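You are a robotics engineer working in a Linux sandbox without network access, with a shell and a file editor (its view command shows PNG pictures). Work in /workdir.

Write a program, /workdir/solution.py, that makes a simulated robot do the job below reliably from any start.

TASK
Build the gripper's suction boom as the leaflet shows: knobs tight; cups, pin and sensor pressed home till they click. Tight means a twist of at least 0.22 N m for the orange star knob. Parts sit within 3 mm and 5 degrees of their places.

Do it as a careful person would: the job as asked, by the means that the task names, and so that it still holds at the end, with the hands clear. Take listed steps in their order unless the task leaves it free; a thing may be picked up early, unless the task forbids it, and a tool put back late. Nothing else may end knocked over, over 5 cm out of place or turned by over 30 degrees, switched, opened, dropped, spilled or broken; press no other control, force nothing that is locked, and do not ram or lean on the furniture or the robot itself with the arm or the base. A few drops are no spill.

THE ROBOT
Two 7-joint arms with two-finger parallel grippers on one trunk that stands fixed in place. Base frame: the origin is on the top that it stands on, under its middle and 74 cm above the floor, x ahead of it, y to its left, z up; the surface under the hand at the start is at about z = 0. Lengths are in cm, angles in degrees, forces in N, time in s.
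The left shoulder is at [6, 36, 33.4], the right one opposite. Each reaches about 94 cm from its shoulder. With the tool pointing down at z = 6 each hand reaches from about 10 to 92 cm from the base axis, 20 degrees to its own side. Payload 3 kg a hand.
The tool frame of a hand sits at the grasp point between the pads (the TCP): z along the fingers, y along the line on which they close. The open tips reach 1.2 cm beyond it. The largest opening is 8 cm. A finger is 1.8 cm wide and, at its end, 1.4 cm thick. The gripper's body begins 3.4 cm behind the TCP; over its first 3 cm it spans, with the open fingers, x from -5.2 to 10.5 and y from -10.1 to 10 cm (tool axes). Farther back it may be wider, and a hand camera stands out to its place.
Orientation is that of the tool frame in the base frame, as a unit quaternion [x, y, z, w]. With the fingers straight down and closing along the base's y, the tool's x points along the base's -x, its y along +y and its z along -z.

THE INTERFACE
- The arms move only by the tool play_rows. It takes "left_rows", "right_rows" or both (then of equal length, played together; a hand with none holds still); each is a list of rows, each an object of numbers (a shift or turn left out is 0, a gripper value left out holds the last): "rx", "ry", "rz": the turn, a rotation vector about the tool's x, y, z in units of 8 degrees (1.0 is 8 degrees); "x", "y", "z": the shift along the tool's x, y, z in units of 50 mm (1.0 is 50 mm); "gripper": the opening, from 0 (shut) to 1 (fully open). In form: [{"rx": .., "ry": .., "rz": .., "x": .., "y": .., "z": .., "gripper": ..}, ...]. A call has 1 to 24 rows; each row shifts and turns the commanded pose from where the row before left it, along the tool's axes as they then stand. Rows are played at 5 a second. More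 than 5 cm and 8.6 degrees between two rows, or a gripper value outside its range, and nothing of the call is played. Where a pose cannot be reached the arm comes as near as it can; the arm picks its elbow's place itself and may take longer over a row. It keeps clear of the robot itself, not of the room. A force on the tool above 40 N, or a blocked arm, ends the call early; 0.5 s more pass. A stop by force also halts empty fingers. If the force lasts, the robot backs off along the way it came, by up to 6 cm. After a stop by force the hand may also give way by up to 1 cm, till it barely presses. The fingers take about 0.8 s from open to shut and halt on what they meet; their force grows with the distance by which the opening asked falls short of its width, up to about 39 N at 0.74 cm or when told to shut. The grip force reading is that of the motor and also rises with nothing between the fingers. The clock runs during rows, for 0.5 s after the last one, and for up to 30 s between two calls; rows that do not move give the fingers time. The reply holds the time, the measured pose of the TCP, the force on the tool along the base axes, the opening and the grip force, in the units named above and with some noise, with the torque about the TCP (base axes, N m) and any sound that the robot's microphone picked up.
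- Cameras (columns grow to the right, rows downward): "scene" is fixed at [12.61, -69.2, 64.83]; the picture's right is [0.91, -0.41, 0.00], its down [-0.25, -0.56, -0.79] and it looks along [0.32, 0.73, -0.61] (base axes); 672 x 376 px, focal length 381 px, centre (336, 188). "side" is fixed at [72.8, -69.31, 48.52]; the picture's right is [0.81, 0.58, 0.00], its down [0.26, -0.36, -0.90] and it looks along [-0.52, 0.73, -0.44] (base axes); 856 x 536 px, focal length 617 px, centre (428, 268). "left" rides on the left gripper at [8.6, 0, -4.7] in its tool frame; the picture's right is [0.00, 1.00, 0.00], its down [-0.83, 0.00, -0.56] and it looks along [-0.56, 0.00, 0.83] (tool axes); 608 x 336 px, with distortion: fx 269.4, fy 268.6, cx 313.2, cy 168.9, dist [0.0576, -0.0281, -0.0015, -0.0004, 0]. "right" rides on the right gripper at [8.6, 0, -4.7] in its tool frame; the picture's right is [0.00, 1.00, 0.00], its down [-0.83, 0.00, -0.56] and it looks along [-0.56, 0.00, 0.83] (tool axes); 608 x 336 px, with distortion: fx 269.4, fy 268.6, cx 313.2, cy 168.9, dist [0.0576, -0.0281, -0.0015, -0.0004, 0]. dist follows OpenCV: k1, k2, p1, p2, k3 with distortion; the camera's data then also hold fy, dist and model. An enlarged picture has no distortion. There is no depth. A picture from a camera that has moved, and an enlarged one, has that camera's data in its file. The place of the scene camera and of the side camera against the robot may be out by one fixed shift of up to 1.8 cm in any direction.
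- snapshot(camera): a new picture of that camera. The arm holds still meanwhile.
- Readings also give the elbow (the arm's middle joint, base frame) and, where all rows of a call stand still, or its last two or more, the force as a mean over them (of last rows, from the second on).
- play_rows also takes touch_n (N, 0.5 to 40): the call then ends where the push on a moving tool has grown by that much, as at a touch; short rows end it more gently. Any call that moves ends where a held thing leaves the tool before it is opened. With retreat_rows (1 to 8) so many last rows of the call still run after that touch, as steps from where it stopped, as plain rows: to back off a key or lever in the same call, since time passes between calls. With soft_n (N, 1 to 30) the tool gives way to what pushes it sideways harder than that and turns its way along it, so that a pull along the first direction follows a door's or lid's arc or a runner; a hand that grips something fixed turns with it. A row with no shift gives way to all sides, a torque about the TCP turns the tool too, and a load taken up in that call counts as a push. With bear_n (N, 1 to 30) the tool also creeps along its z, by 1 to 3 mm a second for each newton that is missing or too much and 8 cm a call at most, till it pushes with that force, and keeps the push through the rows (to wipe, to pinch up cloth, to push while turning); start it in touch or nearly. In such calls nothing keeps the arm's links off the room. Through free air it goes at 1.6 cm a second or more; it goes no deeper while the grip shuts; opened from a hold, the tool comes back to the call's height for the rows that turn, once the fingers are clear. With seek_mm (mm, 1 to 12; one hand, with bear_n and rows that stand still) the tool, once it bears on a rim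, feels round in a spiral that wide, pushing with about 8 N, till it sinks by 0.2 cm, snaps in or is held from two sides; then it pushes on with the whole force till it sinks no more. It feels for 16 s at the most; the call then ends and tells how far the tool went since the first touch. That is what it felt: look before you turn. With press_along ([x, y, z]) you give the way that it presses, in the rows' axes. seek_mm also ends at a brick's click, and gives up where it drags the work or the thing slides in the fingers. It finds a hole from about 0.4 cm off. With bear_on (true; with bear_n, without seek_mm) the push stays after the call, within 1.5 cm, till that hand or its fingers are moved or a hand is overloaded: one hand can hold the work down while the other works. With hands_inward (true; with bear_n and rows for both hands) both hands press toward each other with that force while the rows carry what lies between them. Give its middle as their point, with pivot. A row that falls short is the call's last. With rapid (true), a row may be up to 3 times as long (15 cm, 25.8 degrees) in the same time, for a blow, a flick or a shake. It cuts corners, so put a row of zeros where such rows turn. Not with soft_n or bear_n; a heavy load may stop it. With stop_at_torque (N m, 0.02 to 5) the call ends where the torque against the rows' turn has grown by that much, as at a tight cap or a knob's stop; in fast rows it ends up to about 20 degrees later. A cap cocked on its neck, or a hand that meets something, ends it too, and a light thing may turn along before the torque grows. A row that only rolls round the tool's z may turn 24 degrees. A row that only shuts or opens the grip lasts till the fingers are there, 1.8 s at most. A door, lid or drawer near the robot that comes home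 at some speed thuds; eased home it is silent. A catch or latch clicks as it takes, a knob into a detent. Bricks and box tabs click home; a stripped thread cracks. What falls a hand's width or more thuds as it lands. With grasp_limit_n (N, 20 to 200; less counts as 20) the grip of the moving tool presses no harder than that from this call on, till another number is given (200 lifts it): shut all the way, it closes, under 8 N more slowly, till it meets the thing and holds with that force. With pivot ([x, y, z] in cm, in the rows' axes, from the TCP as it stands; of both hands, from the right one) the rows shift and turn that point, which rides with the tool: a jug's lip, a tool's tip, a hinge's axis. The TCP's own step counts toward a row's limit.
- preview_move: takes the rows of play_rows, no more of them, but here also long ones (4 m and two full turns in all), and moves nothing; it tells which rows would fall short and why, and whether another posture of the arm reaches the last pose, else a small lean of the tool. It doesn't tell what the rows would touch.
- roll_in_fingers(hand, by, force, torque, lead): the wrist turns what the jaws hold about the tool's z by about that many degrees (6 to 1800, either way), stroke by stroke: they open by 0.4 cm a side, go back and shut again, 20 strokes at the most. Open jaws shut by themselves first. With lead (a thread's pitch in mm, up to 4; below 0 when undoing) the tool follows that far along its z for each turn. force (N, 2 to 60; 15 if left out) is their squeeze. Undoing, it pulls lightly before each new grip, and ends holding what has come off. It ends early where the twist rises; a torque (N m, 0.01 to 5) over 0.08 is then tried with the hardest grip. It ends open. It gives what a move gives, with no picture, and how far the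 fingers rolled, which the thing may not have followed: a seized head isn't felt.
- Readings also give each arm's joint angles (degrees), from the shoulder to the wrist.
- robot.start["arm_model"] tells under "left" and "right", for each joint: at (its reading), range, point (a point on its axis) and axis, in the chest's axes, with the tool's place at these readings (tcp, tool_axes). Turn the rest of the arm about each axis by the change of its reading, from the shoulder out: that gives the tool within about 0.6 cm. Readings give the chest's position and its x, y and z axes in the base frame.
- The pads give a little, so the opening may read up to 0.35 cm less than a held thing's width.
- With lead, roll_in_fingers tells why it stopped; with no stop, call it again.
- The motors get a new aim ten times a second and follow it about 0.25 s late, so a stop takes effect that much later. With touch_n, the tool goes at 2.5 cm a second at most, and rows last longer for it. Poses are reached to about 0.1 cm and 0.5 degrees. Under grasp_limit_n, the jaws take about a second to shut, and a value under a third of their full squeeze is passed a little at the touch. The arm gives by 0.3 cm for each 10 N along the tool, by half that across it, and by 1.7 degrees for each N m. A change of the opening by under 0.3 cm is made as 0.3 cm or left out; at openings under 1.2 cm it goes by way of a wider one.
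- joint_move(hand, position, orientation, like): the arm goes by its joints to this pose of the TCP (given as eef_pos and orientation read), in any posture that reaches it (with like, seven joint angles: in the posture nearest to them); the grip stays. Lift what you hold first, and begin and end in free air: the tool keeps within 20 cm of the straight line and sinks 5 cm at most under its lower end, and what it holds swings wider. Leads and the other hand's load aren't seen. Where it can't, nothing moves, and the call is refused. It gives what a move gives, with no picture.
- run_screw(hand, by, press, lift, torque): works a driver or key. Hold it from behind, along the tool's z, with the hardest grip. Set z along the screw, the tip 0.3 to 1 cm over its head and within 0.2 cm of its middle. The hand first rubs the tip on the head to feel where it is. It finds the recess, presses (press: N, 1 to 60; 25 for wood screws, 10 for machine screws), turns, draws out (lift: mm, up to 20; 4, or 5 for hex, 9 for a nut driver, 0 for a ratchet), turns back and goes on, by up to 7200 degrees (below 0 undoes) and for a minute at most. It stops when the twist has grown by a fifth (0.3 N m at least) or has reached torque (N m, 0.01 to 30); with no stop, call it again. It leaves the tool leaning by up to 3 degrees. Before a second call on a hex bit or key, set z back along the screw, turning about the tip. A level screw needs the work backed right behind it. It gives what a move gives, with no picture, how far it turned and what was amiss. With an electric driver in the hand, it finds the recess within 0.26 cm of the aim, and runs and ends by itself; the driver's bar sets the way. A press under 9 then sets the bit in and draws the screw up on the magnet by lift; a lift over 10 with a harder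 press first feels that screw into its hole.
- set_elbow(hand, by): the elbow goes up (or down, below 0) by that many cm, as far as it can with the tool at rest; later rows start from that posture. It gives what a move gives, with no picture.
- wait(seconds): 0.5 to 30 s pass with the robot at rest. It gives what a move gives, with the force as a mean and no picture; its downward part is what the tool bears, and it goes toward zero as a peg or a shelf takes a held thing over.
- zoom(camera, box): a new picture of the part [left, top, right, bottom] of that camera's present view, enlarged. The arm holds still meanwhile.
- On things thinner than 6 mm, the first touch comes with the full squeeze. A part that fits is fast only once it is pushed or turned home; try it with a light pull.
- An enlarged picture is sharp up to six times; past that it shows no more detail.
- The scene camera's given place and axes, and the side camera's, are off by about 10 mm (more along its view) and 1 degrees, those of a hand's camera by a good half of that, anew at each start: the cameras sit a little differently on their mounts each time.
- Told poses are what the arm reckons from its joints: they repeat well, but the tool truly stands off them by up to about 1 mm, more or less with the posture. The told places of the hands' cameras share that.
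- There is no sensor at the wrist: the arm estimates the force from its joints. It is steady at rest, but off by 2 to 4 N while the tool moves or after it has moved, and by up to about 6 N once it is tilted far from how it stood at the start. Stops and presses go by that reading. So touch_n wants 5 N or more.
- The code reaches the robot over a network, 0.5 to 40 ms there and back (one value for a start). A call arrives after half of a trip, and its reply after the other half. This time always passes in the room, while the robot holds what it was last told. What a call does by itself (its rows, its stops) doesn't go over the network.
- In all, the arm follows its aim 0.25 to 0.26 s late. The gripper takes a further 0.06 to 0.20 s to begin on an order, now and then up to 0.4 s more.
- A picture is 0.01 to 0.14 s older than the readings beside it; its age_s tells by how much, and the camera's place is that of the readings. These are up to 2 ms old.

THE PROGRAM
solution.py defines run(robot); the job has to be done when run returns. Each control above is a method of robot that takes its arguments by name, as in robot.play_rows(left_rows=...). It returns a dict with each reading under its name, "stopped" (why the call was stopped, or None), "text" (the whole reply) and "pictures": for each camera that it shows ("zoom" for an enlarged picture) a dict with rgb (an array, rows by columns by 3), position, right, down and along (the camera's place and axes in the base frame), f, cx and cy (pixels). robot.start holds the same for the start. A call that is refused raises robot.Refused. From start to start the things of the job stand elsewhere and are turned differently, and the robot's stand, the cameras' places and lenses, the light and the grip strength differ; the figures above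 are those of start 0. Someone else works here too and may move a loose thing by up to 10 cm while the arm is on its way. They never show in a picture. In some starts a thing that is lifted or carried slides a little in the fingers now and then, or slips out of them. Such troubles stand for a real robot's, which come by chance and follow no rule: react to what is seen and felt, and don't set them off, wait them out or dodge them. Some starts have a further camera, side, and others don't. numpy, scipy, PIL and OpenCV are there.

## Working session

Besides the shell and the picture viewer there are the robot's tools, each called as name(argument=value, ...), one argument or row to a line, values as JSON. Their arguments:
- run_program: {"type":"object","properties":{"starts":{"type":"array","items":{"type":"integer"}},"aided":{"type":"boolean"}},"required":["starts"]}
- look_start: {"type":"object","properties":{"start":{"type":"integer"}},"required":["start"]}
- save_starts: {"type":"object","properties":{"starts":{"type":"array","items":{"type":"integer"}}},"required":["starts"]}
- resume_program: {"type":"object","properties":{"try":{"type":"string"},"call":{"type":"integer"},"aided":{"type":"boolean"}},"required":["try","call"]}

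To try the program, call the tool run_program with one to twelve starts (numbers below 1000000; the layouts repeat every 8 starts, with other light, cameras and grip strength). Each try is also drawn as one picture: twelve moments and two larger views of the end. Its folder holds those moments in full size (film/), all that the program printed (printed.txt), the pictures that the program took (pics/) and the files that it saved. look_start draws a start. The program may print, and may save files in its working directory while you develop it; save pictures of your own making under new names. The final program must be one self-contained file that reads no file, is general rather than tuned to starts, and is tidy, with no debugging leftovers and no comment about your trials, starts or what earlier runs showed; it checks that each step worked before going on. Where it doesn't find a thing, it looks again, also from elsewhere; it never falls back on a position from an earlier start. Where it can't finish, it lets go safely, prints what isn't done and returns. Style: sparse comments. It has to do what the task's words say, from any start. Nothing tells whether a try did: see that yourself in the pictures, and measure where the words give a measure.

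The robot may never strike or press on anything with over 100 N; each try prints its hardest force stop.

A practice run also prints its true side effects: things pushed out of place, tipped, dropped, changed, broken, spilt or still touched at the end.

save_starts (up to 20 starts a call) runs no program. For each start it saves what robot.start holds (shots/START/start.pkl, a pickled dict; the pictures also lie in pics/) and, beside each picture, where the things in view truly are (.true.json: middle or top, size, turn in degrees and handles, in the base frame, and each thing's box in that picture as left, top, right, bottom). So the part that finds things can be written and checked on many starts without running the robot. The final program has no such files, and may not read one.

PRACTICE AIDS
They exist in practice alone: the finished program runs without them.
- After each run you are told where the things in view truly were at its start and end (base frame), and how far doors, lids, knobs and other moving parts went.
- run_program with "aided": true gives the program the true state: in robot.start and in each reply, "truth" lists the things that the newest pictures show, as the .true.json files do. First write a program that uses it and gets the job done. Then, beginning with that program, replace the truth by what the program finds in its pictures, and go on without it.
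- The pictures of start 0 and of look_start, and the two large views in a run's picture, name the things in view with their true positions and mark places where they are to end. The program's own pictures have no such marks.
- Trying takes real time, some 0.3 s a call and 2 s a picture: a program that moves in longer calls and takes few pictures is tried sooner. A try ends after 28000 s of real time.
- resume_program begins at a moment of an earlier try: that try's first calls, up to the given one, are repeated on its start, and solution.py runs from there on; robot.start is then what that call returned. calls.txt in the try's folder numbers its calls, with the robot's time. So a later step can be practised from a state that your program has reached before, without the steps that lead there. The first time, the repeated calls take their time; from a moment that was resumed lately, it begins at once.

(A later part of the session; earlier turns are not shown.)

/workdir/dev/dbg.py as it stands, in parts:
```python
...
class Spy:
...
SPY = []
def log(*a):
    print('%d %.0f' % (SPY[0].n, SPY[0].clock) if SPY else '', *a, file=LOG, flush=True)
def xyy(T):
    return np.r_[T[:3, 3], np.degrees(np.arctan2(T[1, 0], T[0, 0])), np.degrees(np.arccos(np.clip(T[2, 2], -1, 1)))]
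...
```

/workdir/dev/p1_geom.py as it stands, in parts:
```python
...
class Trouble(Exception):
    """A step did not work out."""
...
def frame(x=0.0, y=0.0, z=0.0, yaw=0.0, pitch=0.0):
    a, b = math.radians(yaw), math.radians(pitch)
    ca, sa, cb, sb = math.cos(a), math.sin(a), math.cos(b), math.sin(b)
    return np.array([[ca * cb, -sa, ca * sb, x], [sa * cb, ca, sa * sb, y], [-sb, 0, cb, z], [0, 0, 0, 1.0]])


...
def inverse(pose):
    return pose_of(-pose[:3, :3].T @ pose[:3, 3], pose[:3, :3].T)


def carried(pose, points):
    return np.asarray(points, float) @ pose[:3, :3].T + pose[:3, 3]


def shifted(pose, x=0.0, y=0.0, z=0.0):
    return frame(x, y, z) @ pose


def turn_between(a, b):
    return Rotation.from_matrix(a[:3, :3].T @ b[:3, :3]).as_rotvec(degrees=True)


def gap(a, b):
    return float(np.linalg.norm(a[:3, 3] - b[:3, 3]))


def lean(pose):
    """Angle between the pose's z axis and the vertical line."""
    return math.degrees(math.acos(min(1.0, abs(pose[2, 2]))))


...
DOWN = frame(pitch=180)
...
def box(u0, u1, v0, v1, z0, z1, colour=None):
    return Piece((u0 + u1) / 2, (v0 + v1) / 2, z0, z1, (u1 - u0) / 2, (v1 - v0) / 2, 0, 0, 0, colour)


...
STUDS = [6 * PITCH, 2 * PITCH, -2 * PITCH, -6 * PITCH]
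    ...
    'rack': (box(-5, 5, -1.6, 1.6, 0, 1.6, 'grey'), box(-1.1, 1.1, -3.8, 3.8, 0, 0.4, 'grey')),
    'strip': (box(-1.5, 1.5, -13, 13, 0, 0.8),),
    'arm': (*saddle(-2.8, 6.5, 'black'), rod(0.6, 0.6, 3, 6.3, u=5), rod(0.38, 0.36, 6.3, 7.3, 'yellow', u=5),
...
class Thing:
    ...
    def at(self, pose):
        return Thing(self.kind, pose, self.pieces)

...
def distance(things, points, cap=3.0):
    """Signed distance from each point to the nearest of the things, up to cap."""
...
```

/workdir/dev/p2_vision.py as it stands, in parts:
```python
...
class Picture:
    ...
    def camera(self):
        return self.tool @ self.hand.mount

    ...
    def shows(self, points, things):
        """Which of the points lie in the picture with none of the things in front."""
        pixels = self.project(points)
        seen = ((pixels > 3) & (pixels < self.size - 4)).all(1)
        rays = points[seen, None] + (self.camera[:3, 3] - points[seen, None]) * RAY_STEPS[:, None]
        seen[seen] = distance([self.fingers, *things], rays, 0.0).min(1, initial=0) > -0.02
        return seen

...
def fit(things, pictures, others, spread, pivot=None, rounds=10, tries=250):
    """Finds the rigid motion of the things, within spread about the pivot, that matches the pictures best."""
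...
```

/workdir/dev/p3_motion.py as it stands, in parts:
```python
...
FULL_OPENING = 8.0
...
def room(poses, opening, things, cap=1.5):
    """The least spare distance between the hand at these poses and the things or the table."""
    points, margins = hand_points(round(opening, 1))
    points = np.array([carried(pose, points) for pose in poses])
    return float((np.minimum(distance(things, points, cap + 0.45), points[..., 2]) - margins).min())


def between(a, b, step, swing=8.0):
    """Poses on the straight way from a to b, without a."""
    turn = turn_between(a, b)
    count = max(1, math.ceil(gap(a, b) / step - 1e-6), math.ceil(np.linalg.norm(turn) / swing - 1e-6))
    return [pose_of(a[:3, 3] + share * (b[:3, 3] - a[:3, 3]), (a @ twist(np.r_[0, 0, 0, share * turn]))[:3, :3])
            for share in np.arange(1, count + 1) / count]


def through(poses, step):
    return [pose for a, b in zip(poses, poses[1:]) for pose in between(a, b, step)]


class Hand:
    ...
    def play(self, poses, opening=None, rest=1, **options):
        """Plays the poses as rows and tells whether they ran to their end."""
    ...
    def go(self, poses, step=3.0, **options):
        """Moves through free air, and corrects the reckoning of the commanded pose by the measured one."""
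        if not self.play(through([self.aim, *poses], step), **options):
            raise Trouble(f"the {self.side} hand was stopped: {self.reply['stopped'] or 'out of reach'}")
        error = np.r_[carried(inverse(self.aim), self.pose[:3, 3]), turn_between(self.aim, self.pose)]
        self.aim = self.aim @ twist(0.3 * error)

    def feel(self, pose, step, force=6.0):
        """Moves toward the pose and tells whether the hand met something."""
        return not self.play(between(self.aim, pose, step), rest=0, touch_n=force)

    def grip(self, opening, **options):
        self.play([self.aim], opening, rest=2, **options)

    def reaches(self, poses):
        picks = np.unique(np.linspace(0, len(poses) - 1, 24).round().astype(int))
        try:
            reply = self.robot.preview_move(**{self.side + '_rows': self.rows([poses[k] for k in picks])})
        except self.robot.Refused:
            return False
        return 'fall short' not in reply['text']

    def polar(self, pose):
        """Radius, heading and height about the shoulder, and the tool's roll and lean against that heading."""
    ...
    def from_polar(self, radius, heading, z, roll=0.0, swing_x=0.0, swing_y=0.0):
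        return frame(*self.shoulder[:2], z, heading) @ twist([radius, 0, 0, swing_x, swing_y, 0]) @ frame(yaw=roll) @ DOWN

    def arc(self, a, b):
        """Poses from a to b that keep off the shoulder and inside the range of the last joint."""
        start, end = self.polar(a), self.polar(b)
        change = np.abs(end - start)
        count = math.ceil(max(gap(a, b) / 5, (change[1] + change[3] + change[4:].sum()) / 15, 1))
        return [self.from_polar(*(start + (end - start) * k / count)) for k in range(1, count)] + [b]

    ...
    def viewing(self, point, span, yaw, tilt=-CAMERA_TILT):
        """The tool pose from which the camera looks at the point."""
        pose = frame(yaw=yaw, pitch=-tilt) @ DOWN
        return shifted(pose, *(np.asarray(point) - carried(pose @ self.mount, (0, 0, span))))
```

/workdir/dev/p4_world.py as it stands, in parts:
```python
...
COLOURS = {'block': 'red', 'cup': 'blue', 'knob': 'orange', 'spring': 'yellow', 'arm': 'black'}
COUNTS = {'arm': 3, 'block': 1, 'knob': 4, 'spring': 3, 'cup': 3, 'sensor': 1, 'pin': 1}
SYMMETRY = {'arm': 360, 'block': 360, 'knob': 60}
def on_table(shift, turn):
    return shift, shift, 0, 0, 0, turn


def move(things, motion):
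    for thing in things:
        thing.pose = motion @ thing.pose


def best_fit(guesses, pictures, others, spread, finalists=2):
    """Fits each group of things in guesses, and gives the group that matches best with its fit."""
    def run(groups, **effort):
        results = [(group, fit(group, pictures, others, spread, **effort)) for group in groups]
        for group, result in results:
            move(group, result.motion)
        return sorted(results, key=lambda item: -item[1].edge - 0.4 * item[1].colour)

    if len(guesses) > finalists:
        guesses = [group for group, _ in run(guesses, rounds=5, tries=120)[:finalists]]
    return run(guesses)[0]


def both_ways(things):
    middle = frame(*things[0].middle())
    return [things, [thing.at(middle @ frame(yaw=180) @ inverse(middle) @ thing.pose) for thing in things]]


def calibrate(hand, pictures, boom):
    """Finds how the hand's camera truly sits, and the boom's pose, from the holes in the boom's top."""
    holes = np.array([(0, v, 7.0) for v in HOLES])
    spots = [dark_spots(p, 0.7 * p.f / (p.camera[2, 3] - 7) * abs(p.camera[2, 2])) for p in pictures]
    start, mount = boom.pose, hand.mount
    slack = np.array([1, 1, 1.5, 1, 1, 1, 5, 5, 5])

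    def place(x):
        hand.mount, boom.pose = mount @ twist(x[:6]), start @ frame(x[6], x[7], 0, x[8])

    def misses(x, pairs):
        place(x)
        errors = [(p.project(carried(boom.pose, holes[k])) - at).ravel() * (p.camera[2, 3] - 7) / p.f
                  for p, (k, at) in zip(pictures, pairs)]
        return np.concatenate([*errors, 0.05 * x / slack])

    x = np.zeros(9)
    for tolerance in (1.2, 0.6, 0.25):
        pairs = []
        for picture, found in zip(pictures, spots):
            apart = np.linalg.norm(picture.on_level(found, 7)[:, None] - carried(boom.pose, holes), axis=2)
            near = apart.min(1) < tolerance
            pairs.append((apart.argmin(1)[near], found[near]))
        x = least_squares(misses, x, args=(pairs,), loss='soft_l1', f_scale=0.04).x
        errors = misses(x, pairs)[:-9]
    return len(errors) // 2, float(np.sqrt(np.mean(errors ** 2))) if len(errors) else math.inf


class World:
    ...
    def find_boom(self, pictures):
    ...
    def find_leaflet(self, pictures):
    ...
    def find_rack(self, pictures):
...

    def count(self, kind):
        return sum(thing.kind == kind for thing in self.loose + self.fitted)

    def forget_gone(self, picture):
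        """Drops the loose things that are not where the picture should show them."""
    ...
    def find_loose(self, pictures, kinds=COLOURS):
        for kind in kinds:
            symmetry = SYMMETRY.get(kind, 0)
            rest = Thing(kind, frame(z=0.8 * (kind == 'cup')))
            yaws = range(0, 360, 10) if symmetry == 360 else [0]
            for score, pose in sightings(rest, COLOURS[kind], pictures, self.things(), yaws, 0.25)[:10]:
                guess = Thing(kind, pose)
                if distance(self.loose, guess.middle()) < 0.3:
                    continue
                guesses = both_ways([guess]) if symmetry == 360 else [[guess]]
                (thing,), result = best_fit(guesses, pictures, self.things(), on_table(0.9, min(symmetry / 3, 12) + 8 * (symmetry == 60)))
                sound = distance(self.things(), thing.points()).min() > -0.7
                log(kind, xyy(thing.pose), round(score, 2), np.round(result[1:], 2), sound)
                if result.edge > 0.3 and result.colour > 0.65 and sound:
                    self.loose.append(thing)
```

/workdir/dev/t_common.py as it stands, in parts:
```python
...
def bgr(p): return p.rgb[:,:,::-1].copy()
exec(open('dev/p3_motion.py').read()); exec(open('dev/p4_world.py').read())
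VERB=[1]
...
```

```bash
cd /workdir; python - <<'E'
s=open('dev/p4_world.py').read()
s=s.replace('''    def run(groups, **effort):''','''    pictures = best_views(pictures, guesses[0][0])

    def run(groups, **effort):''')
s=s.replace('''def best_fit(guesses''','''def best_views(pictures, thing, count=3):
    """The pictures that show most of the thing, those from straight above first."""
    def worth(picture):
        eye = picture.camera[:3, 3] - thing.middle()
        return picture.shows(thing.points(2.5), []).mean() * (eye[2] / np.linalg.norm(eye)) ** 2

    return sorted(pictures, key=worth, reverse=True)[:count] if len(pictures) > count else pictures


def best_fit(guesses''')
s=s.replace('''                if distance(self.loose, guess.middle()) < 0.3:
                    continue''','''                if distance(self.things(), guess.middle()) < 0.3 or not self.in_bounds(guess):
                    continue''')
s=s.replace('''    def count(self, kind):''','''    def in_bounds(self, thing):
        u, v, _ = carried(inverse(self.boom.pose), thing.middle())
        return abs(u) < 36 and abs(v) < 60

    def count(self, kind):''')
s=s.replace("if result.edge > 0.3 and result.colour > 0.65 and sound:","if result.edge > 0.38 and result.colour > 0.6 and sound:")
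s=s.replace("best_fit(guesses, pictures, self.things(), on_table(0.9, min(symmetry / 3, 12) + 8 * (symmetry == 60)))","best_fit(guesses, pictures, self.things(), on_table(0.9, 12 * bool(symmetry)))")
s=s.replace("guesses = both_ways([guess]) if symmetry == 360 else [[guess]]","guesses = variants(guess)")
s=s.replace('''def calibrate(hand''','''def variants(thing):
    """The thing, and the turns of it that look much the same."""
    symmetry = SYMMETRY.get(thing.kind)
    if symmetry == 360:
        return both_ways([thing.at(thing.pose)])
    return [[thing.at(thing.pose @ frame(yaw=yaw))] for yaw in ((0, symmetry / 2) if symmetry else (0,))]


def calibrate(hand''')
open('dev/p4_world.py','w').write(s)
E
cat > dev/p5_plan.py <<'E'

# ---------------------------------------------------------------- planning

# Where a part is gripped: u, z, its width there, the turns of the hand on it, and those fit for mounting it.
GRIPS = {
    'arm': [(5, 5.0, 1.2, range(0, 360, 15), (0,))],
    'block': [(0, 3.25, 3.6, (0, 180), (0, 180)), *((u, 2.7, 3.6, (0, 180), ()) for u in (-5, -3, 3, 5))],
    'knob': [(0, 2.3, 2.97, range(0, 360, 60), range(0, 360, 60))],
    'spring': [(0, 2.4, 1.95, range(0, 360, 15), range(0, 360, 15))],
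    'cup': [(0, 2.5, 4.1, range(0, 360, 15), range(0, 360, 15))],
    'sensor': [(0, 5.9, 1.8, range(0, 360, 15), range(0, 360, 15))],
    'pin': [(0, 7.2, 1.4, range(0, 360, 15), range(0, 360, 15))],
}
# Height above its seat at which a part is clear of what takes it, and at which it is due to stop.
ENTRY = {'arm': (2.0, 0.0), 'block': (2.0, 0.0), 'knob': (0.8, 0.65), 'spring': (4.3, 0.0), 'cup': (0.9, 0.1),
         'sensor': (1.1, 0.1), 'pin': (1.1, 0.1)}
HOVER = {'arm': 5.0, 'block': 5.0, 'knob': 3.0, 'spring': 5.8, 'cup': 2.6, 'sensor': 3.0, 'pin': 3.0}
STROKE = 180
APPROACH = 6.0

Grasp = namedtuple('Grasp', 'u z width spin tilt final')
Plan = namedtuple('Plan', 'cost hand part grasp way seat')


def held_at(grasp):
    return frame(grasp.u, 0, grasp.z, grasp.spin, -grasp.tilt) @ DOWN


def wide(kind, grasp):
    """The opening with which the fingers go round the part."""
    return grasp.width + {'cup': 2.2, 'knob': 1.2}.get(kind, 1.4)


def grasps(kind):
    return [Grasp(u, z, width, spin, tilt, spin in final and not (kind == 'knob' and tilt))
            for u, z, width, spins, final in GRIPS[kind] for spin in spins
            for tilt in (0, -12, 12, -24, 24, -35, 35, -45)]


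def crowding(spare):
    return math.inf if spare < 0 else 2.5 * max(0.0, 0.8 - spare)


def cargo_room(part, motions, things):
    points = part.points(0.7)
    return float(distance(things, np.array([carried(motion, points) for motion in motions]), 2.0).min())


def pick_cost(hand, part, grasp, things):
    """The cost of taking the part with this grasp, and the direction in which the hand comes and goes."""
    pose = part.pose @ held_at(grasp)
    ways = [np.array([0, 0, 1.0])]
    if lean(pose) > 5 and part.points()[:, 2].min() < 0.3:
        ways.append(-pose[:3, 2])
    solid = [thing for thing in things if thing.kind not in ('rack', 'strip')]
    start = min(0.2, cargo_room(part, [np.eye(4)], solid)) - 0.06
    for extra, way in enumerate(ways):
        motions = [frame(*way * d) for d in (0, 0.7, 1.5, 2.5, 4, APPROACH)]
        motions += [shifted(motions[-1], z=z) for z in (3, 6)]
        poses = [motion @ pose for motion in motions]
        cost = crowding(room(poses[:1], wide(part.kind, grasp), things))
        if cost < math.inf:
            cost = max(cost, crowding(room(poses[1:], wide(part.kind, grasp), things)))
        if cost < math.inf and cargo_room(part, motions[1:], solid) >= start:
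            if room(poses[:6], wide(part.kind, grasp), [part]) > -0.1:
                return cost + 0.3 * extra + hand.strain(poses[5]) / 2, way
    return math.inf, None


def place_poses(kind, grasp, seat, mounting):
    pose = seat @ held_at(grasp)
    poses = [shifted(pose, z=z) for z in (HOVER[kind] if mounting else 3.0, 1.5, 0)]
    if kind == 'knob' and mounting:
        poses += [pose @ frame(yaw=yaw) for yaw in range(30, STROKE + 1, 30)]
    return poses


def place_cost(hand, kind, grasp, seat, things, mounting):
    """The cost of setting a part on the seat with this grasp, and the seat turned as suits the hand best."""
    turns = (0,) if mounting and SYMMETRY.get(kind) == 360 else range(0, 360, 15)
    options = []
    for turn in turns:
        turned = seat @ frame(yaw=turn)
        poses = place_poses(kind, grasp, turned, mounting)
        options.append((max(hand.strain(pose) for pose in poses), turned, poses))
    best = (math.inf, seat)
    for strain, turned, poses in sorted(options, key=lambda option: option[0]):
        if strain >= best[0]:
            break
        spare = room(poses, 3.9 if kind == 'knob' else wide(kind, grasp), things)
        cost = strain + crowding(spare + 0.1) * (0.4 if mounting else 1)
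        if cost < best[0]:
            best = (cost, turned)
    return best


def plans(hands, part, things, placing, final):
    """Ways to take the part and set it down, in batches from the cheapest on; placing(hand, grasp) rates the latter."""
    options = []
    for hand in hands:
        for grasp in grasps(part.kind):
            pose = part.pose @ held_at(grasp)
            if (grasp.final or not final) and pose[2, 2] < -0.6:
                options.append((hand.strain(pose) + lean(pose) / 30, hand, grasp))
    batch, places = [], {}
    for prior, hand, grasp in sorted(options, key=lambda option: option[0]):
        if prior == math.inf:
            break
        alike = grasp if SYMMETRY.get(part.kind) == 360 else grasp._replace(spin=0)
        if (hand, alike) not in places:
            places[hand, alike] = placing(hand, alike)
        cost, seat = places[hand, alike]
        if cost < math.inf:
            extra, way = pick_cost(hand, part, grasp, things)
            if extra < math.inf:
                batch.append(Plan(prior + cost + extra, hand, part, grasp, way, seat @ frame(yaw=alike.spin - grasp.spin)))
        if len(batch) >= 30 or batch and prior > min(plan.cost for plan in batch):
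            yield from sorted(batch, key=lambda plan: plan.cost)
            batch = []
    yield from sorted(batch, key=lambda plan: plan.cost)


def route(hand, goal, things, opening):
    """Poses by which the hand and its load get to the goal clear of the things, or None."""
    start, load = hand.aim, hand.load

    def spare(poses):
        least = room(poses, opening, things, 2.5)
        if load:
            least = min(least, cargo_room(load, [pose @ inverse(start) for pose in poses], things))
        return least

    def eased(pose, z, ease):
        place = hand.polar(pose)
        place[2] = z
        while ease and place[0] < 40 and hand.strain(hand.from_polar(*place)) > 1:
            place[0] += 2
        return hand.from_polar(*place)

    floor = min(spare([start]), spare([goal]), 0.3) - 0.05
    top = max(start[2, 3], goal[2, 3])
    for lift in (None, 0, 3, 6, 10, 15, 22):
        for ease in (False, True):
            a, b = (start, goal) if lift is None else (eased(start, top + lift, ease), eased(goal, top + lift, ease))
            if ease and (lift is None or max(gap(a, shifted(start, z=a[2, 3] - start[2, 3])),
                                             gap(b, shifted(goal, z=b[2, 3] - goal[2, 3]))) < 0.1):
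                continue
            across = hand.arc(a, b)
            if max(map(hand.strain, [a, *across])) == math.inf or spare(through([a, *across], 2.0)) < 1.2:
                continue
            poses = [*([a] if gap(start, a) > 0.01 else []), *across, *([goal] if gap(b, goal) > 0.01 else [])]
            if spare(through([start, a], 1.5) + through([b, goal], 1.5)) >= floor and hand.reaches(poses):
                return poses
    return None

E
cat > dev/p6_job.py <<'E'

# ---------------------------------------------------------------- the job

SURVEY = ((28, 42, -34), (42, 42, -25), (44, 8, -20), (28, 8, -34))
# Views of the boom for the calibration: distance, turn of the hand against its heading, and its tilt.
SIGHTS = ((30, 0, -34), (18, 0, -34), (22, 0, -5), (20, -60, -20), (26, -110, -34), (18, -150, -15), (20, 70, -25))
Seat = namedtuple('Seat', 'kind host offset name')


class Job:
    def __init__(self, robot):
        self.hands = [Hand(robot, 'left'), Hand(robot, 'right')]
        self.world = World(self.hands)
        self.busy = list(self.hands)
        self.measured = {}

    # moving about

    def travel(self, hand, goal, opening=None):
        self.clear_for(hand)
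        poses = route(hand, goal, self.world.things(), max(opening or 0, hand.opening))
        if poses is None:
            raise Trouble(f'no free way for the {hand.side} hand')
        self.drive(hand, poses, step=3.0 if hand.load else 4.0, opening=opening, rest=2)

    def drive(self, hand, poses, **options):
        start = hand.aim
        try:
            hand.go(poses, **options)
        finally:
            if hand.load:
                hand.load.pose = hand.aim @ inverse(start) @ hand.load.pose

    def clear_for(self, hand):
        for other in self.busy:
            if other is not hand:
                self.park(other)
        self.busy = [hand]

    def park(self, hand):
        goal = hand.from_polar(40, 15 * hand.outward, 36)
        poses = route(hand, goal, self.world.things(), hand.opening)
        self.drive(hand, poses or [shifted(hand.aim, z=max(0, 32 - hand.aim[2, 3])), goal], step=4.0)

    def look_down(self, hand, point, near=None):
        """Brings the camera over the point."""
        self.clear_for(hand)
        near = hand.aim if near is None else near
        options = []
        for span in (21, 27, 34):
            for tilt in (-34, -20, -5):
                for yaw in range(0, 360, 15):
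                    pose = hand.viewing(point, span, yaw, tilt)
                    turn = abs(hand.polar(pose)[3] - hand.polar(near)[3])
                    options.append((hand.strain(pose) + (span - 21) / 6 + (tilt + 34) / 10 + turn / 100, pose))
        tries = 0
        for cost, pose in sorted(options, key=lambda option: option[0]):
            if cost < math.inf and tries < 8 and room([pose], hand.opening, self.world.things(), 3) > 2:
                tries += 1
                try:
                    return self.travel(hand, pose)
                except Trouble:
                    continue
        raise Trouble(f'the {hand.side} hand finds no place to look from')

    # finding things

    def overview(self, shift=0.0):
        pictures = []
        for hand in self.hands:
            for x, y, tilt in SURVEY:
                self.travel(hand, hand.viewing((x + shift, (y + 2 * shift) * hand.outward, 0), 44, 5 * shift, tilt), FULL_OPENING)
                pictures.append(hand.picture())
        return pictures

    def calibrate(self, hand, pictures):
        boom = self.world.boom
        pictures = [picture for picture in pictures if picture.hand is hand]
        calibrate(hand, pictures, boom)
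        middle = carried(boom.pose, (0, 0, 7))
        heading = hand.polar(frame(*middle) @ DOWN)[1]
        for span, turn, tilt in SIGHTS:
            try:
                self.travel(hand, hand.viewing(middle, span, heading + turn * hand.outward, tilt))
            except Trouble:
                continue
            pictures.append(hand.picture([Thing('boom', boom.pose, (box(-2, 2, -9, 9, 7, 7),))]))
        count, error = calibrate(hand, pictures, boom)
        log('CAL', hand.side, count, error, (inverse(hand.told_mount) @ hand.mount)[:3, 3], turn_between(hand.told_mount, hand.mount), xyy(boom.pose))
        if count < 25 or error > 0.08:
            raise Trouble(f'the {hand.side} camera could not be calibrated')

    def survey(self):
        world, pictures = self.world, []
        for shift in (0, -4, 4):
            pictures += self.overview(shift)
            if not world.boom:
                world.find_boom(pictures)
            if world.boom and not world.leaflet:
                world.find_leaflet(pictures)
            if world.leaflet:
                break
        else:
            raise Trouble('the boom or the leaflet was not found')
        for hand in reversed(self.hands):
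            self.calibrate(hand, pictures)
        world.find_rack(pictures)
        world.find_loose(pictures)
        world.fixed += [Thing('strip', shifted(cup.pose, z=-0.8)) for cup in world.loose if cup.kind == 'cup']
        self.search()

    def missing(self):
        return [kind for kind, count in COUNTS.items() if self.world.count(kind) < count]

    def search(self):
        """Looks over the table until every part is accounted for."""
        for shift in (0, -4, 4):
            if not self.missing():
                return
            pictures = self.overview(shift)
            if not self.world.rack:
                self.world.find_rack(pictures)
            for picture in pictures:
                self.world.forget_gone(picture)
            self.world.find_loose(pictures)

    def examine(self, hand, thing, near=None):
        """Measures the thing's pose from above."""
        world = self.world
        self.look_down(hand, carried(thing.pose, (thing.pieces[0].u, 0, thing.pieces[0].z1)), near)
        if thing in world.loose:
            known = len(world.loose)
            picture = hand.picture()
            world.forget_gone(picture)
            if len(world.loose) < known:
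                world.find_loose([picture], [kind for kind in self.missing() if kind in COLOURS])
                if thing not in world.loose or self.missing():
                    raise Trouble('something has been moved')
        picture = hand.picture([thing])
        guesses = variants(thing) if thing in world.loose else [[thing.at(thing.pose)]]
        (found,), result = best_fit(guesses, [picture], world.things(thing), on_table(0.4, 6 * (thing.kind in SYMMETRY)))
        log('EXAMINE', thing.kind, xyy(thing.pose), '->', xyy(found.pose), np.round(result[1:], 2))
        check_truth(found, picture)
        if result.edge < 0.35 or result.colour < 0.5:
            (world.loose if thing in world.loose else world.fitted).remove(thing)
            raise Trouble(f'the {thing.kind} is not where it was')
        thing.pose = found.pose
        return picture

    def measure(self, hand, seat):
        """Measures the seat with the hand that is to work there."""
        if self.measured.get(seat.host) == (hand, seat.name):
            return
        if seat.host is self.world.boom:
            boom = seat.host
            stud = carried(boom.pose @ seat.offset, (0, 0, 1.8))
            self.look_down(hand, stud)
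            v = seat.offset[1, 3]
            picture = hand.picture([Thing('boom', boom.pose, (box(-2, 2, v - 6, v + 6, 7, 7),))])
            result = fit([boom], [picture], self.world.things(boom), on_table(0.1, 0))
            log('BOOM', xyy(boom.pose), result.motion[:3, 3], np.round(result[1:], 2))
            if result.edge > 0.35:
                move([boom], result.motion)
        else:
            self.examine(hand, seat.host)
        self.measured[seat.host] = (hand, seat.name)

    # choosing what to do

    def first_reachable(self, candidates, mounting):
        for _, plan in zip(range(25), candidates):
            hand = plan.hand
            self.clear_for(hand)
            pose = plan.part.pose @ held_at(plan.grasp)
            above = shifted(pose, *plan.way * APPROACH)
            down = place_poses(plan.part.kind, plan.grasp, plan.seat, mounting)
            if hand.reaches([*hand.arc(hand.aim, above)[::-2][::-1], pose, above, *hand.arc(above, down[0])[::-2][::-1], *down[2:]]):
                return plan
        return None

    def mounting_plans(self, part, seat, hands, things):
        goal = seat.host.pose @ seat.offset
        return plans(hands, part, things, lambda hand, grasp: place_cost(hand, part.kind, grasp, goal, things, True), True)

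    def staging_plans(self, part, seat, hands, later):
        """Ways to move the part to a free spot from which it can be mounted."""
        boom, things = self.world.boom, self.world.things(part)
        spots = []
        for u in range(-18, 21, 2):
            for v in range(-26, 41, 2):
                spot = boom.pose @ frame(u, v)
                reach = 1 + np.abs(part.at(frame()).points()[:, :2]).max()
                column = carried(spot, [(0, 0, z) for z in (1, 4, 7, 10)])
                free = distance(things + later, column, 20).min() - reach
                if free > 1.5 and gap(spot, part.pose) > 2:
                    spots.append((gap(spot, part.pose) / 15 + 0.5 * max(0, 5 - free), spot))
        good = []
        for cost, spot in sorted(spots, key=lambda item: item[0])[:60]:
            if all(gap(spot, other) > 5 for _, other in good) and len(good) < 4:
                good.append((cost, spot))

        @lru_cache(None)
        def onward(index, turn):
            moved = part.at(good[index][1] @ frame(yaw=turn))
            return min((plan.cost for _, plan in zip(range(1), self.mounting_plans(moved, seat, self.hands, later))), default=math.inf)

        def placing(hand, grasp):
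            best = (math.inf, None)
            for index, (cost, spot) in enumerate(good):
                turns = range(0, 360, 30)
                for turn in turns:
                    turned = spot @ frame(yaw=turn)
                    poses = place_poses(part.kind, grasp, turned, False)
                    total = cost + max(map(hand.strain, poses))
                    if total < best[0]:
                        total += onward(index, turn if SYMMETRY.get(part.kind) == 360 else 0)
                    if total < best[0]:
                        total += crowding(room(poses, wide(part.kind, grasp), things))
                    if total < best[0]:
                        best = (total, turned)
            return best

        return plans(hands, part, things, placing, False)

    def choose(self, seat):
        """The best plan to mount a part on the seat, or else to bring one to a better spot."""
        parts = [thing for thing in self.world.loose if thing.kind == seat.kind]
        if not parts:
            raise Trouble(f'no {seat.kind} was found')
        for mounting in (True, False):
            offers = []
            for part in parts:
                things = self.world.things(part)
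                found = (self.mounting_plans(part, seat, self.hands, things) if mounting
                         else self.staging_plans(part, seat, self.hands, things))
                offers += [plan for _, plan in zip(range(12), found)]
            plan = self.first_reachable(sorted(offers, key=lambda plan: plan.cost), mounting)
            if plan:
                return plan, mounting
        raise Trouble(f'no way to take a {seat.kind}')

    # handling parts

    def take(self, plan, replan, mounting):
        hand, part, world = plan.hand, plan.part, self.world
        above = self.examine(hand, part, part.pose @ held_at(plan.grasp))
        plan = self.first_reachable(replan(), mounting)
        if plan is None:
            raise Trouble(f'no way to take the {part.kind}')
        log('PLAN', part.kind, hand.side, 'mount' if mounting else 'stage', round(plan.cost, 2), plan.grasp, plan.way, xyy(plan.seat))
        self.travel(hand, shifted(part.pose @ held_at(plan.grasp), *plan.way * APPROACH), wide(part.kind, plan.grasp))
        close = hand.picture([part])
        last = fit([part], [close], world.things(part), on_table(0.15, 2 * (part.kind in SYMMETRY)))
        log('LAST', last.motion[:2, 3] + (last.motion[:2, :2] - np.eye(2)) @ part.pose[:2, 3], np.round(last[1:], 2))
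        check_truth(part.at(last.motion @ part.pose), close)
        if last.length > 3 and (last.edge < 0.3 or last.colour < 0.45):
            raise Trouble(f'the {part.kind} has been moved')
        move([part], fit([part], [above, close], world.things(part), on_table(0.1, 1 * (part.kind in SYMMETRY))).motion)
        start, pose = hand.aim, part.pose @ held_at(plan.grasp)
        hand.go([shifted(pose, *plan.way * APPROACH)], rest=0)
        blocked = hand.feel(pose, 0.5, 8)
        if not blocked:
            hand.play([hand.aim], rest=1)
            hand.grip(0, grasp_limit_n=200)
        if blocked or abs(hand.opening - plan.grasp.width) > 0.4:
            hand.grip(wide(part.kind, plan.grasp))
            hand.go([start], step=1.0)
            raise Trouble(f'the {part.kind} was not gripped')
        world.loose.remove(part)
        hand.load = part
        part.pose = hand.aim @ inverse(hand.pose) @ part.pose
        self.drive(hand, [shifted(hand.aim, *plan.way * 1.5)], step=0.4, rest=0)
        self.drive(hand, [shifted(hand.aim, *plan.way * (APPROACH - 1.5))], step=1.5)
        return plan

    def check_hold(self, plan):
        """Measures how the part sits in the fingers now."""
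        hand, part, grasp = plan.hand, plan.part, plan.grasp
        if hand.opening < grasp.width - 0.5:
            raise Trouble(f'the {part.kind} has slipped out of the fingers')
        seen = part.at(hand.pose @ inverse(hand.aim) @ part.pose)
        picture = hand.picture([seen], 1.5)
        seen = part.at(picture.tool @ inverse(hand.aim) @ part.pose)
        pivot = picture.tool @ DOWN @ frame(pitch=grasp.tilt)
        result = fit([seen], [picture], self.world.things(), (0.2, 0.04, 0.25, 0.5, 3, 3 if part.kind == 'arm' else 0.5 * (part.kind in SYMMETRY)), pivot, 14, 350)
        change = inverse(pivot) @ result.motion @ pivot
        log('HOLD', part.kind, change[:3, 3], turn_between(np.eye(4), change), np.round(result[1:], 2))
        check_truth(seen, picture)
        check_truth(seen.at(result.motion @ seen.pose), picture)
        if result.edge > 0.3:
            part.pose = hand.aim @ inverse(picture.tool) @ result.motion @ seen.pose

    def tool_for(self, hand, seat, height):
        """The tool pose that puts the load that high over the seat."""
        return shifted(seat, z=height) @ inverse(hand.load.pose) @ hand.aim

    def lower(self, hand, seat, height, force=6.0, step=0.12):
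        """Lowers the load until it meets something, and gives its height over the seat."""
        hold = inverse(hand.aim) @ hand.load.pose
        hand.feel(self.tool_for(hand, seat, height), step, force)
        hand.load.pose = hand.aim @ hold
        return (hand.pose @ hold)[2, 3] - seat[2, 3]

    def let_go(self, plan, where, rise):
        hand, part = plan.hand, plan.part
        hand.grip(wide(part.kind, plan.grasp))
        hand.load = None
        where.append(part)
        hand.go([shifted(hand.aim, z=rise)], step=1.2)

    def set_down(self, plan):
        hand = plan.hand
        self.travel(hand, self.tool_for(hand, plan.seat, 3.0))
        self.check_hold(plan)
        self.drive(hand, [self.tool_for(hand, plan.seat, 1.0)], step=1.0)
        self.lower(hand, plan.seat, -0.6)
        plan.part.pose = plan.seat
        self.let_go(plan, self.world.loose, 5.0)

    def insert(self, plan):
        """Brings the part down to where it stops on its seat."""
        hand, kind, seat = plan.hand, plan.part.kind, plan.seat
        clear, stop = ENTRY[kind]
        self.travel(hand, self.tool_for(hand, seat, HOVER[kind]))
        for attempt in range(9):
            if attempt % 3 == 0:
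                self.drive(hand, [self.tool_for(hand, seat, HOVER[kind])], step=1.0, rest=2)
                self.check_hold(plan)
            angle = 2.4 * attempt
            aim = shifted(seat, *np.array([math.cos(angle), math.sin(angle)]) * 0.09 * math.sqrt(attempt))
            self.drive(hand, [self.tool_for(hand, aim, clear + 0.6)], step=0.8)
            height = self.lower(hand, aim, stop - 0.7)
            log('HEIGHT', kind, attempt, round(height, 2))
            if height < stop + 0.4:
                return height
            self.drive(hand, [shifted(hand.aim, z=clear + 0.6 - height)], step=0.5, rest=0)
        raise Trouble(f'the {kind} does not go onto its seat')

    def press_home(self, plan):
        hand = plan.hand
        start = hand.aim
        for depth in np.arange(0.3, 2.8, 0.3):
            hand.play(between(hand.aim, shifted(start, z=-depth), 0.1), rest=0)
            if 'heard' in hand.reply or hand.reply['stopped']:
                break
        clicked = 'heard' in hand.reply
        hand.play(between(hand.aim, start, 0.4), rest=1)
        if not clicked:
            raise Trouble(f'the {plan.part.kind} did not click')

    def screw_down(self, plan):
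        hand, grasp = plan.hand, plan.grasp
        top = hand.aim
        feed = 0.125 / 360
        turned = 0
        for _ in range(16):
            start = shifted(top, z=-feed * turned)
            if turned:
                hand.grip(3.9)
                hand.play([start @ frame(yaw=yaw) for yaw in np.linspace(STROKE, 0, STROKE // 20 + 1)[1:]])
            hand.grip(0, grasp_limit_n=24)
            snug = hand.opening
            for first in range(0, STROKE, 45):
                hand.play([shifted(start, z=-feed * yaw) @ frame(yaw=yaw) for yaw in (first + 15, first + 30, first + 45)], rest=0)
                turned += 45
                if hand.opening > snug + 0.08 and turned > 720:
                    log('TIGHT', turned, hand.opening - snug)
                    return
        raise Trouble('the knob did not come tight')

    def mount(self, plan):
        kind = plan.part.kind
        self.insert(plan)
        if kind == 'knob':
            self.screw_down(plan)
        elif kind in ('cup', 'sensor', 'pin'):
            self.press_home(plan)
        plan.part.pose = plan.seat
        self.let_go(plan, self.world.fitted, 5.0)

    def install(self, seat, later=None):
        for _ in range(8):
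            try:
                self.search()
                plan, mounting = self.choose(seat)
                hand, part = plan.hand, plan.part
                if mounting:
                    self.measure(hand, seat)
                    self.mount(self.take(plan, lambda: self.mounting_plans(part, seat, [hand], self.world.things(part)), True))
                    return part
                self.set_down(self.take(plan, lambda: self.staging_plans(part, seat, [hand], self.world.things(part)), False))
            except Trouble as trouble:
                log('TROUBLE', trouble)
                if any(hand.load for hand in self.hands):
                    raise
        raise Trouble(f'{seat.name} could not be mounted')

    def make_room(self, saddles):
        """Moves those knobs and springs aside that the arms and the block would shut in."""
        world = self.world
        coming = [Thing(seat.kind, seat.host.pose @ seat.offset) for seat in saddles]
        for part in [thing for thing in world.loose if thing.kind in ('knob', 'spring')]:
            later = [thing for thing in world.things(part) if thing.kind not in ('arm', 'block')] + coming
            seat = Seat(part.kind, coming[2], frame(5 * (part.kind == 'spring'), 0, 3), '')
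            if part in world.loose and next(self.mounting_plans(part, seat, self.hands, later), Plan(9, *[None] * 5)).cost > 4:
                plan = self.first_reachable(self.staging_plans(part, seat, self.hands, later), False)
                try:
                    if plan:
                        self.set_down(self.take(plan, lambda: self.staging_plans(part, seat, [plan.hand], later), False))
                except Trouble as trouble:
                    log('TROUBLE', trouble)

    def build(self):
        self.survey()
        boom = self.world.boom
        saddles = [Seat(kind, boom, frame(0, v, 5.2, yaw), f'the {kind} on stud {number}')
                   for number, v, kind, yaw in zip((1, 2, 3, 4), STUDS, ('arm', 'block', 'arm', 'arm'), (0, 0, 180, 0))]
        self.make_room(saddles)
        arms = [self.install(saddles[k]) for k in (0, 2, 3)]
        block = self.install(saddles[1])
        for number, host in enumerate((arms[0], block, *arms[1:]), 1):
            self.install(Seat('knob', host, frame(0, 0, 3), f'the knob on stud {number}'))
        for number, arm in enumerate(arms, 1):
            self.install(Seat('spring', arm, frame(5, 0, 3), f'the spring on stem {number}'))
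        for number, arm in enumerate(arms, 1):
            self.install(Seat('cup', arm, frame(5, 0, 6.4), f'the cup on stem {number}'))
        self.install(Seat('sensor', block, frame(5, 0, 1.9), 'the sensor'))
        self.install(Seat('pin', block, frame(-5, 0, 1.9), 'the pin'))
        for hand in self.hands:
            self.park(hand)

E
cat >> dev/dbg.py <<'E'
KN = {'black cup arm': 'arm', 'yellow stem spring': 'spring', 'red locator block': 'block', 'blue bellows cup': 'cup', 'tall locating pin': 'pin', 'orange-tipped sensor': 'sensor', 'orange star knob': 'knob'}
MID = {'arm': (2.3, 0, 3.65), 'block': (0, 0, 1.5), 'knob': (0, 0, 1.2), 'spring': (0, 0, 1.65), 'cup': (0, 0, 2.05), 'pin': (0, 0, 5.05), 'sensor': (0, 0, 4.05)}
def check_truth(thing, picture):
    T = [t for t in getattr(picture, 'truth', None) or [] if KN.get(t['name']) == thing.kind]
    if T:
        m = carried(thing.pose, MID[thing.kind])
        t = min(T, key=lambda t: np.linalg.norm(m - t['centre']))
        sy = SYMMETRY.get(thing.kind)
        log('    truth err', m - t['centre'], 'yaw %.1f' % ((xyy(thing.pose)[3] - t['yaw'] - 90 - 30 * (sy == 60) + sy / 2) % sy - sy / 2) if sy else '', 'tilt', t['tilt'], 'vs %.1f' % xyy(thing.pose)[4])
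def run(robot):
    robot = Spy(robot); SPY.append(robot)
    t0 = time.process_time()
    job = Job(robot)
    try:
        job.build()
        log('DONE', time.process_time() - t0); print('done')
    except Exception as e:
        log(traceback.format_exc()); print('failed:', repr(e))
E
cat > dev/build.sh <<'E'
cd /workdir; cat dev/p1_geom.py dev/p2_vision.py dev/p3_motion.py dev/p4_world.py dev/p5_plan.py dev/p6_job.py dev/dbg.py $1 > solution.py; python -m py_compile solution.py
E
sed -i "s/'strip': (box(-1.5, 1.5, -13, 13, 0, 0.8),)/'strip': (box(-1.5, 1.5, -5, 5, 0, 0.8),)/" dev/p1_geom.py
sh dev/build.sh; python dev/t2.py 0 2 3 4 5 7 8
```

```text
2 [3, 1, 4, 3, 3, 1, 1] blo 0.37/-0 cup 0.43/0 cup 0.46/0 cup 0.50/0 kno 0.10/-1 kno 0.17/-1 kno 0.27/2 kno 0.22/2 spr 0.20/0 spr 0.24/-0 spr 0.17/0 arm 0.21/-0 arm 0.22/1 arm 0.25/-0 sen 0.42/-0 pin 0.42/-0 [ 2.6  2.  11.5  7.6]
3 [3, 1, 4, 3, 3, 1, 1] blo 0.67/0 cup 0.62/0 cup 0.67/0 cup 0.72/0 kno 0.65/2 kno 0.70/-0 kno 0.73/-0 kno 0.71/-1 spr 0.69/0 spr 0.64/0 spr 0.69/0 arm 0.67/-0 arm 0.72/-0 arm 0.70/0 sen 0.67/0 pin 0.67/0 [ 2.1  2.2 16.7  7.8]
4 [3, 1, 4, 3, 3, 1, 1] blo 1.16/0 cup 1.13/0 cup 0.93/0 cup 1.16/0 kno 0.76/-1 kno 0.59/-1 kno 0.75/-2 kno 0.89/-3 spr 0.61/0 spr 0.58/0 spr 0.57/0 arm 0.45/-0 arm 0.52/-0 arm 0.53/1 sen 1.13/-0 pin 1.12/-0 [ 2.2  2.2 11.6  7.4]
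5 [3, 1, 4, 3, 3, 1, 1] blo 0.88/-0 cup 1.10/0 cup 0.95/0 cup 1.01/0 kno 0.62/-1 kno 0.82/-1 kno 0.66/-1 kno 0.73/-1 spr 0.47/0 spr 0.54/0 spr 0.49/0 arm 0.40/-0 arm 0.56/1 arm 0.56/1 sen 0.89/0 pin 0.84/0 [ 2.2  1.9 13.7  7.5]
7 [2, 1, 4, 3, 3, 1, 1] blo 0.41/-0 cup 0.46/0 cup 0.55/0 cup 0.47/0 kno 0.42/1 kno 0.92/-3 kno 1.04/-1 kno 1.12/-1 spr 1.13/-0 spr 1.05/-0 spr 1.07/0 arm 1.06/0 arm 1.16/0 sen 0.40/0 pin 0.41/0 [ 2.1  1.9 12.4  6.7]
8 [4, 1, 4, 3, 3, 1, 1] blo 0.52/1 cup 0.49/0 cup 0.49/0 cup 0.54/0 kno 1.77/-0 kno 1.69/-0 kno 1.78/0 kno 0.48/-2 spr 1.71/0 spr 1.63/-0 spr 1.63/0 arm 1.63/-1 arm 1.68/0 arm 1.68/-1 arm 25.84/179 sen 0.48/-0 pin 0.49/-0 [ 2.2  1.7 14.   7.8]
```

run_program(
  starts=[0],
  aided=true,
)

```text
start 0: the program ran to its end; ended at 267 s after 175 calls; force stops 0; side effects: sb arm is still touched; picture: runs/014_start0/film.png
truly, at the start (base frame, cm): black cup arm middle [29.5, 30.5, 3.7], turned -88.0 degrees; yellow stem spring middle [41.3, 29.7, 1.7], turned -90.0 degrees; black cup arm middle [29.9, 38.3, 3.7], turned -87.0 degrees; yellow stem spring middle [40.6, 36.3, 1.7], turned -73.0 degrees; black cup arm middle [40.3, 50.4, 3.7], turned -60.0 degrees; yellow stem spring middle [44.6, 39.7, 1.7], turned -78.0 degrees; red locator block middle [26.0, -28.3, 1.5], turned -91.0 degrees; blue bellows cup middle [43.0, -19.0, 2.9], turned -90.0 degrees; blue bellows cup middle [43.0, -27.0, 2.9], turned -90.0 degrees; blue bellows cup middle [43.0, -35.0, 2.9], turned -90.0 degrees; tall locating pin middle [26.0, -37.0, 5.6], turned -90.0 degrees; orange-tipped sensor middle [32.0, -37.0, 4.6], turned -90.0 degrees; orange star knob middle [45.7, 20.9, 1.2], turned -68.0 degrees; orange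 star knob middle [38.1, -1.1, 1.2], turned -70.0 degrees; orange star knob middle [38.9, 16.4, 1.2], turned -90.0 degrees; orange star knob middle [47.0, 9.4, 1.2], turned -112.0 degrees
truly, at the end (base frame, cm): black cup arm middle [29.5, 30.5, 3.7], turned -88.0 degrees; yellow stem spring middle [41.3, 29.7, 1.7], turned -90.0 degrees; black cup arm middle [29.9, 38.3, 3.7], turned -87.0 degrees; yellow stem spring middle [40.6, 36.3, 1.7], turned -73.0 degrees; black cup arm middle [32.6, 19.6, 11.5], turned -90.0 degrees; yellow stem spring middle [44.6, 39.7, 1.7], turned -78.0 degrees; red locator block middle [26.0, -28.3, 1.5], turned -91.0 degrees; blue bellows cup middle [43.0, -19.0, 2.9], turned -90.0 degrees; blue bellows cup middle [43.0, -27.0, 2.9], turned -90.0 degrees; blue bellows cup middle [43.0, -35.0, 2.9], turned -90.0 degrees; tall locating pin middle [26.0, -37.0, 5.6], turned -90.0 degrees; orange-tipped sensor middle [32.0, -37.0, 4.6], turned -90.0 degrees; orange star knob middle [45.7, 20.9, 1.2], turned -68.0 degrees; orange star knob middle [42.3, -1.0, 1.2], turned -90.0 degrees; orange star knob middle [50.0, 29.0, 1.2], turned -120.0 degrees; orange star knob middle [47.0, 9.4, 1.2], turned -112.0 degrees
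failed: Trouble('the arm does not go onto its seat')
```

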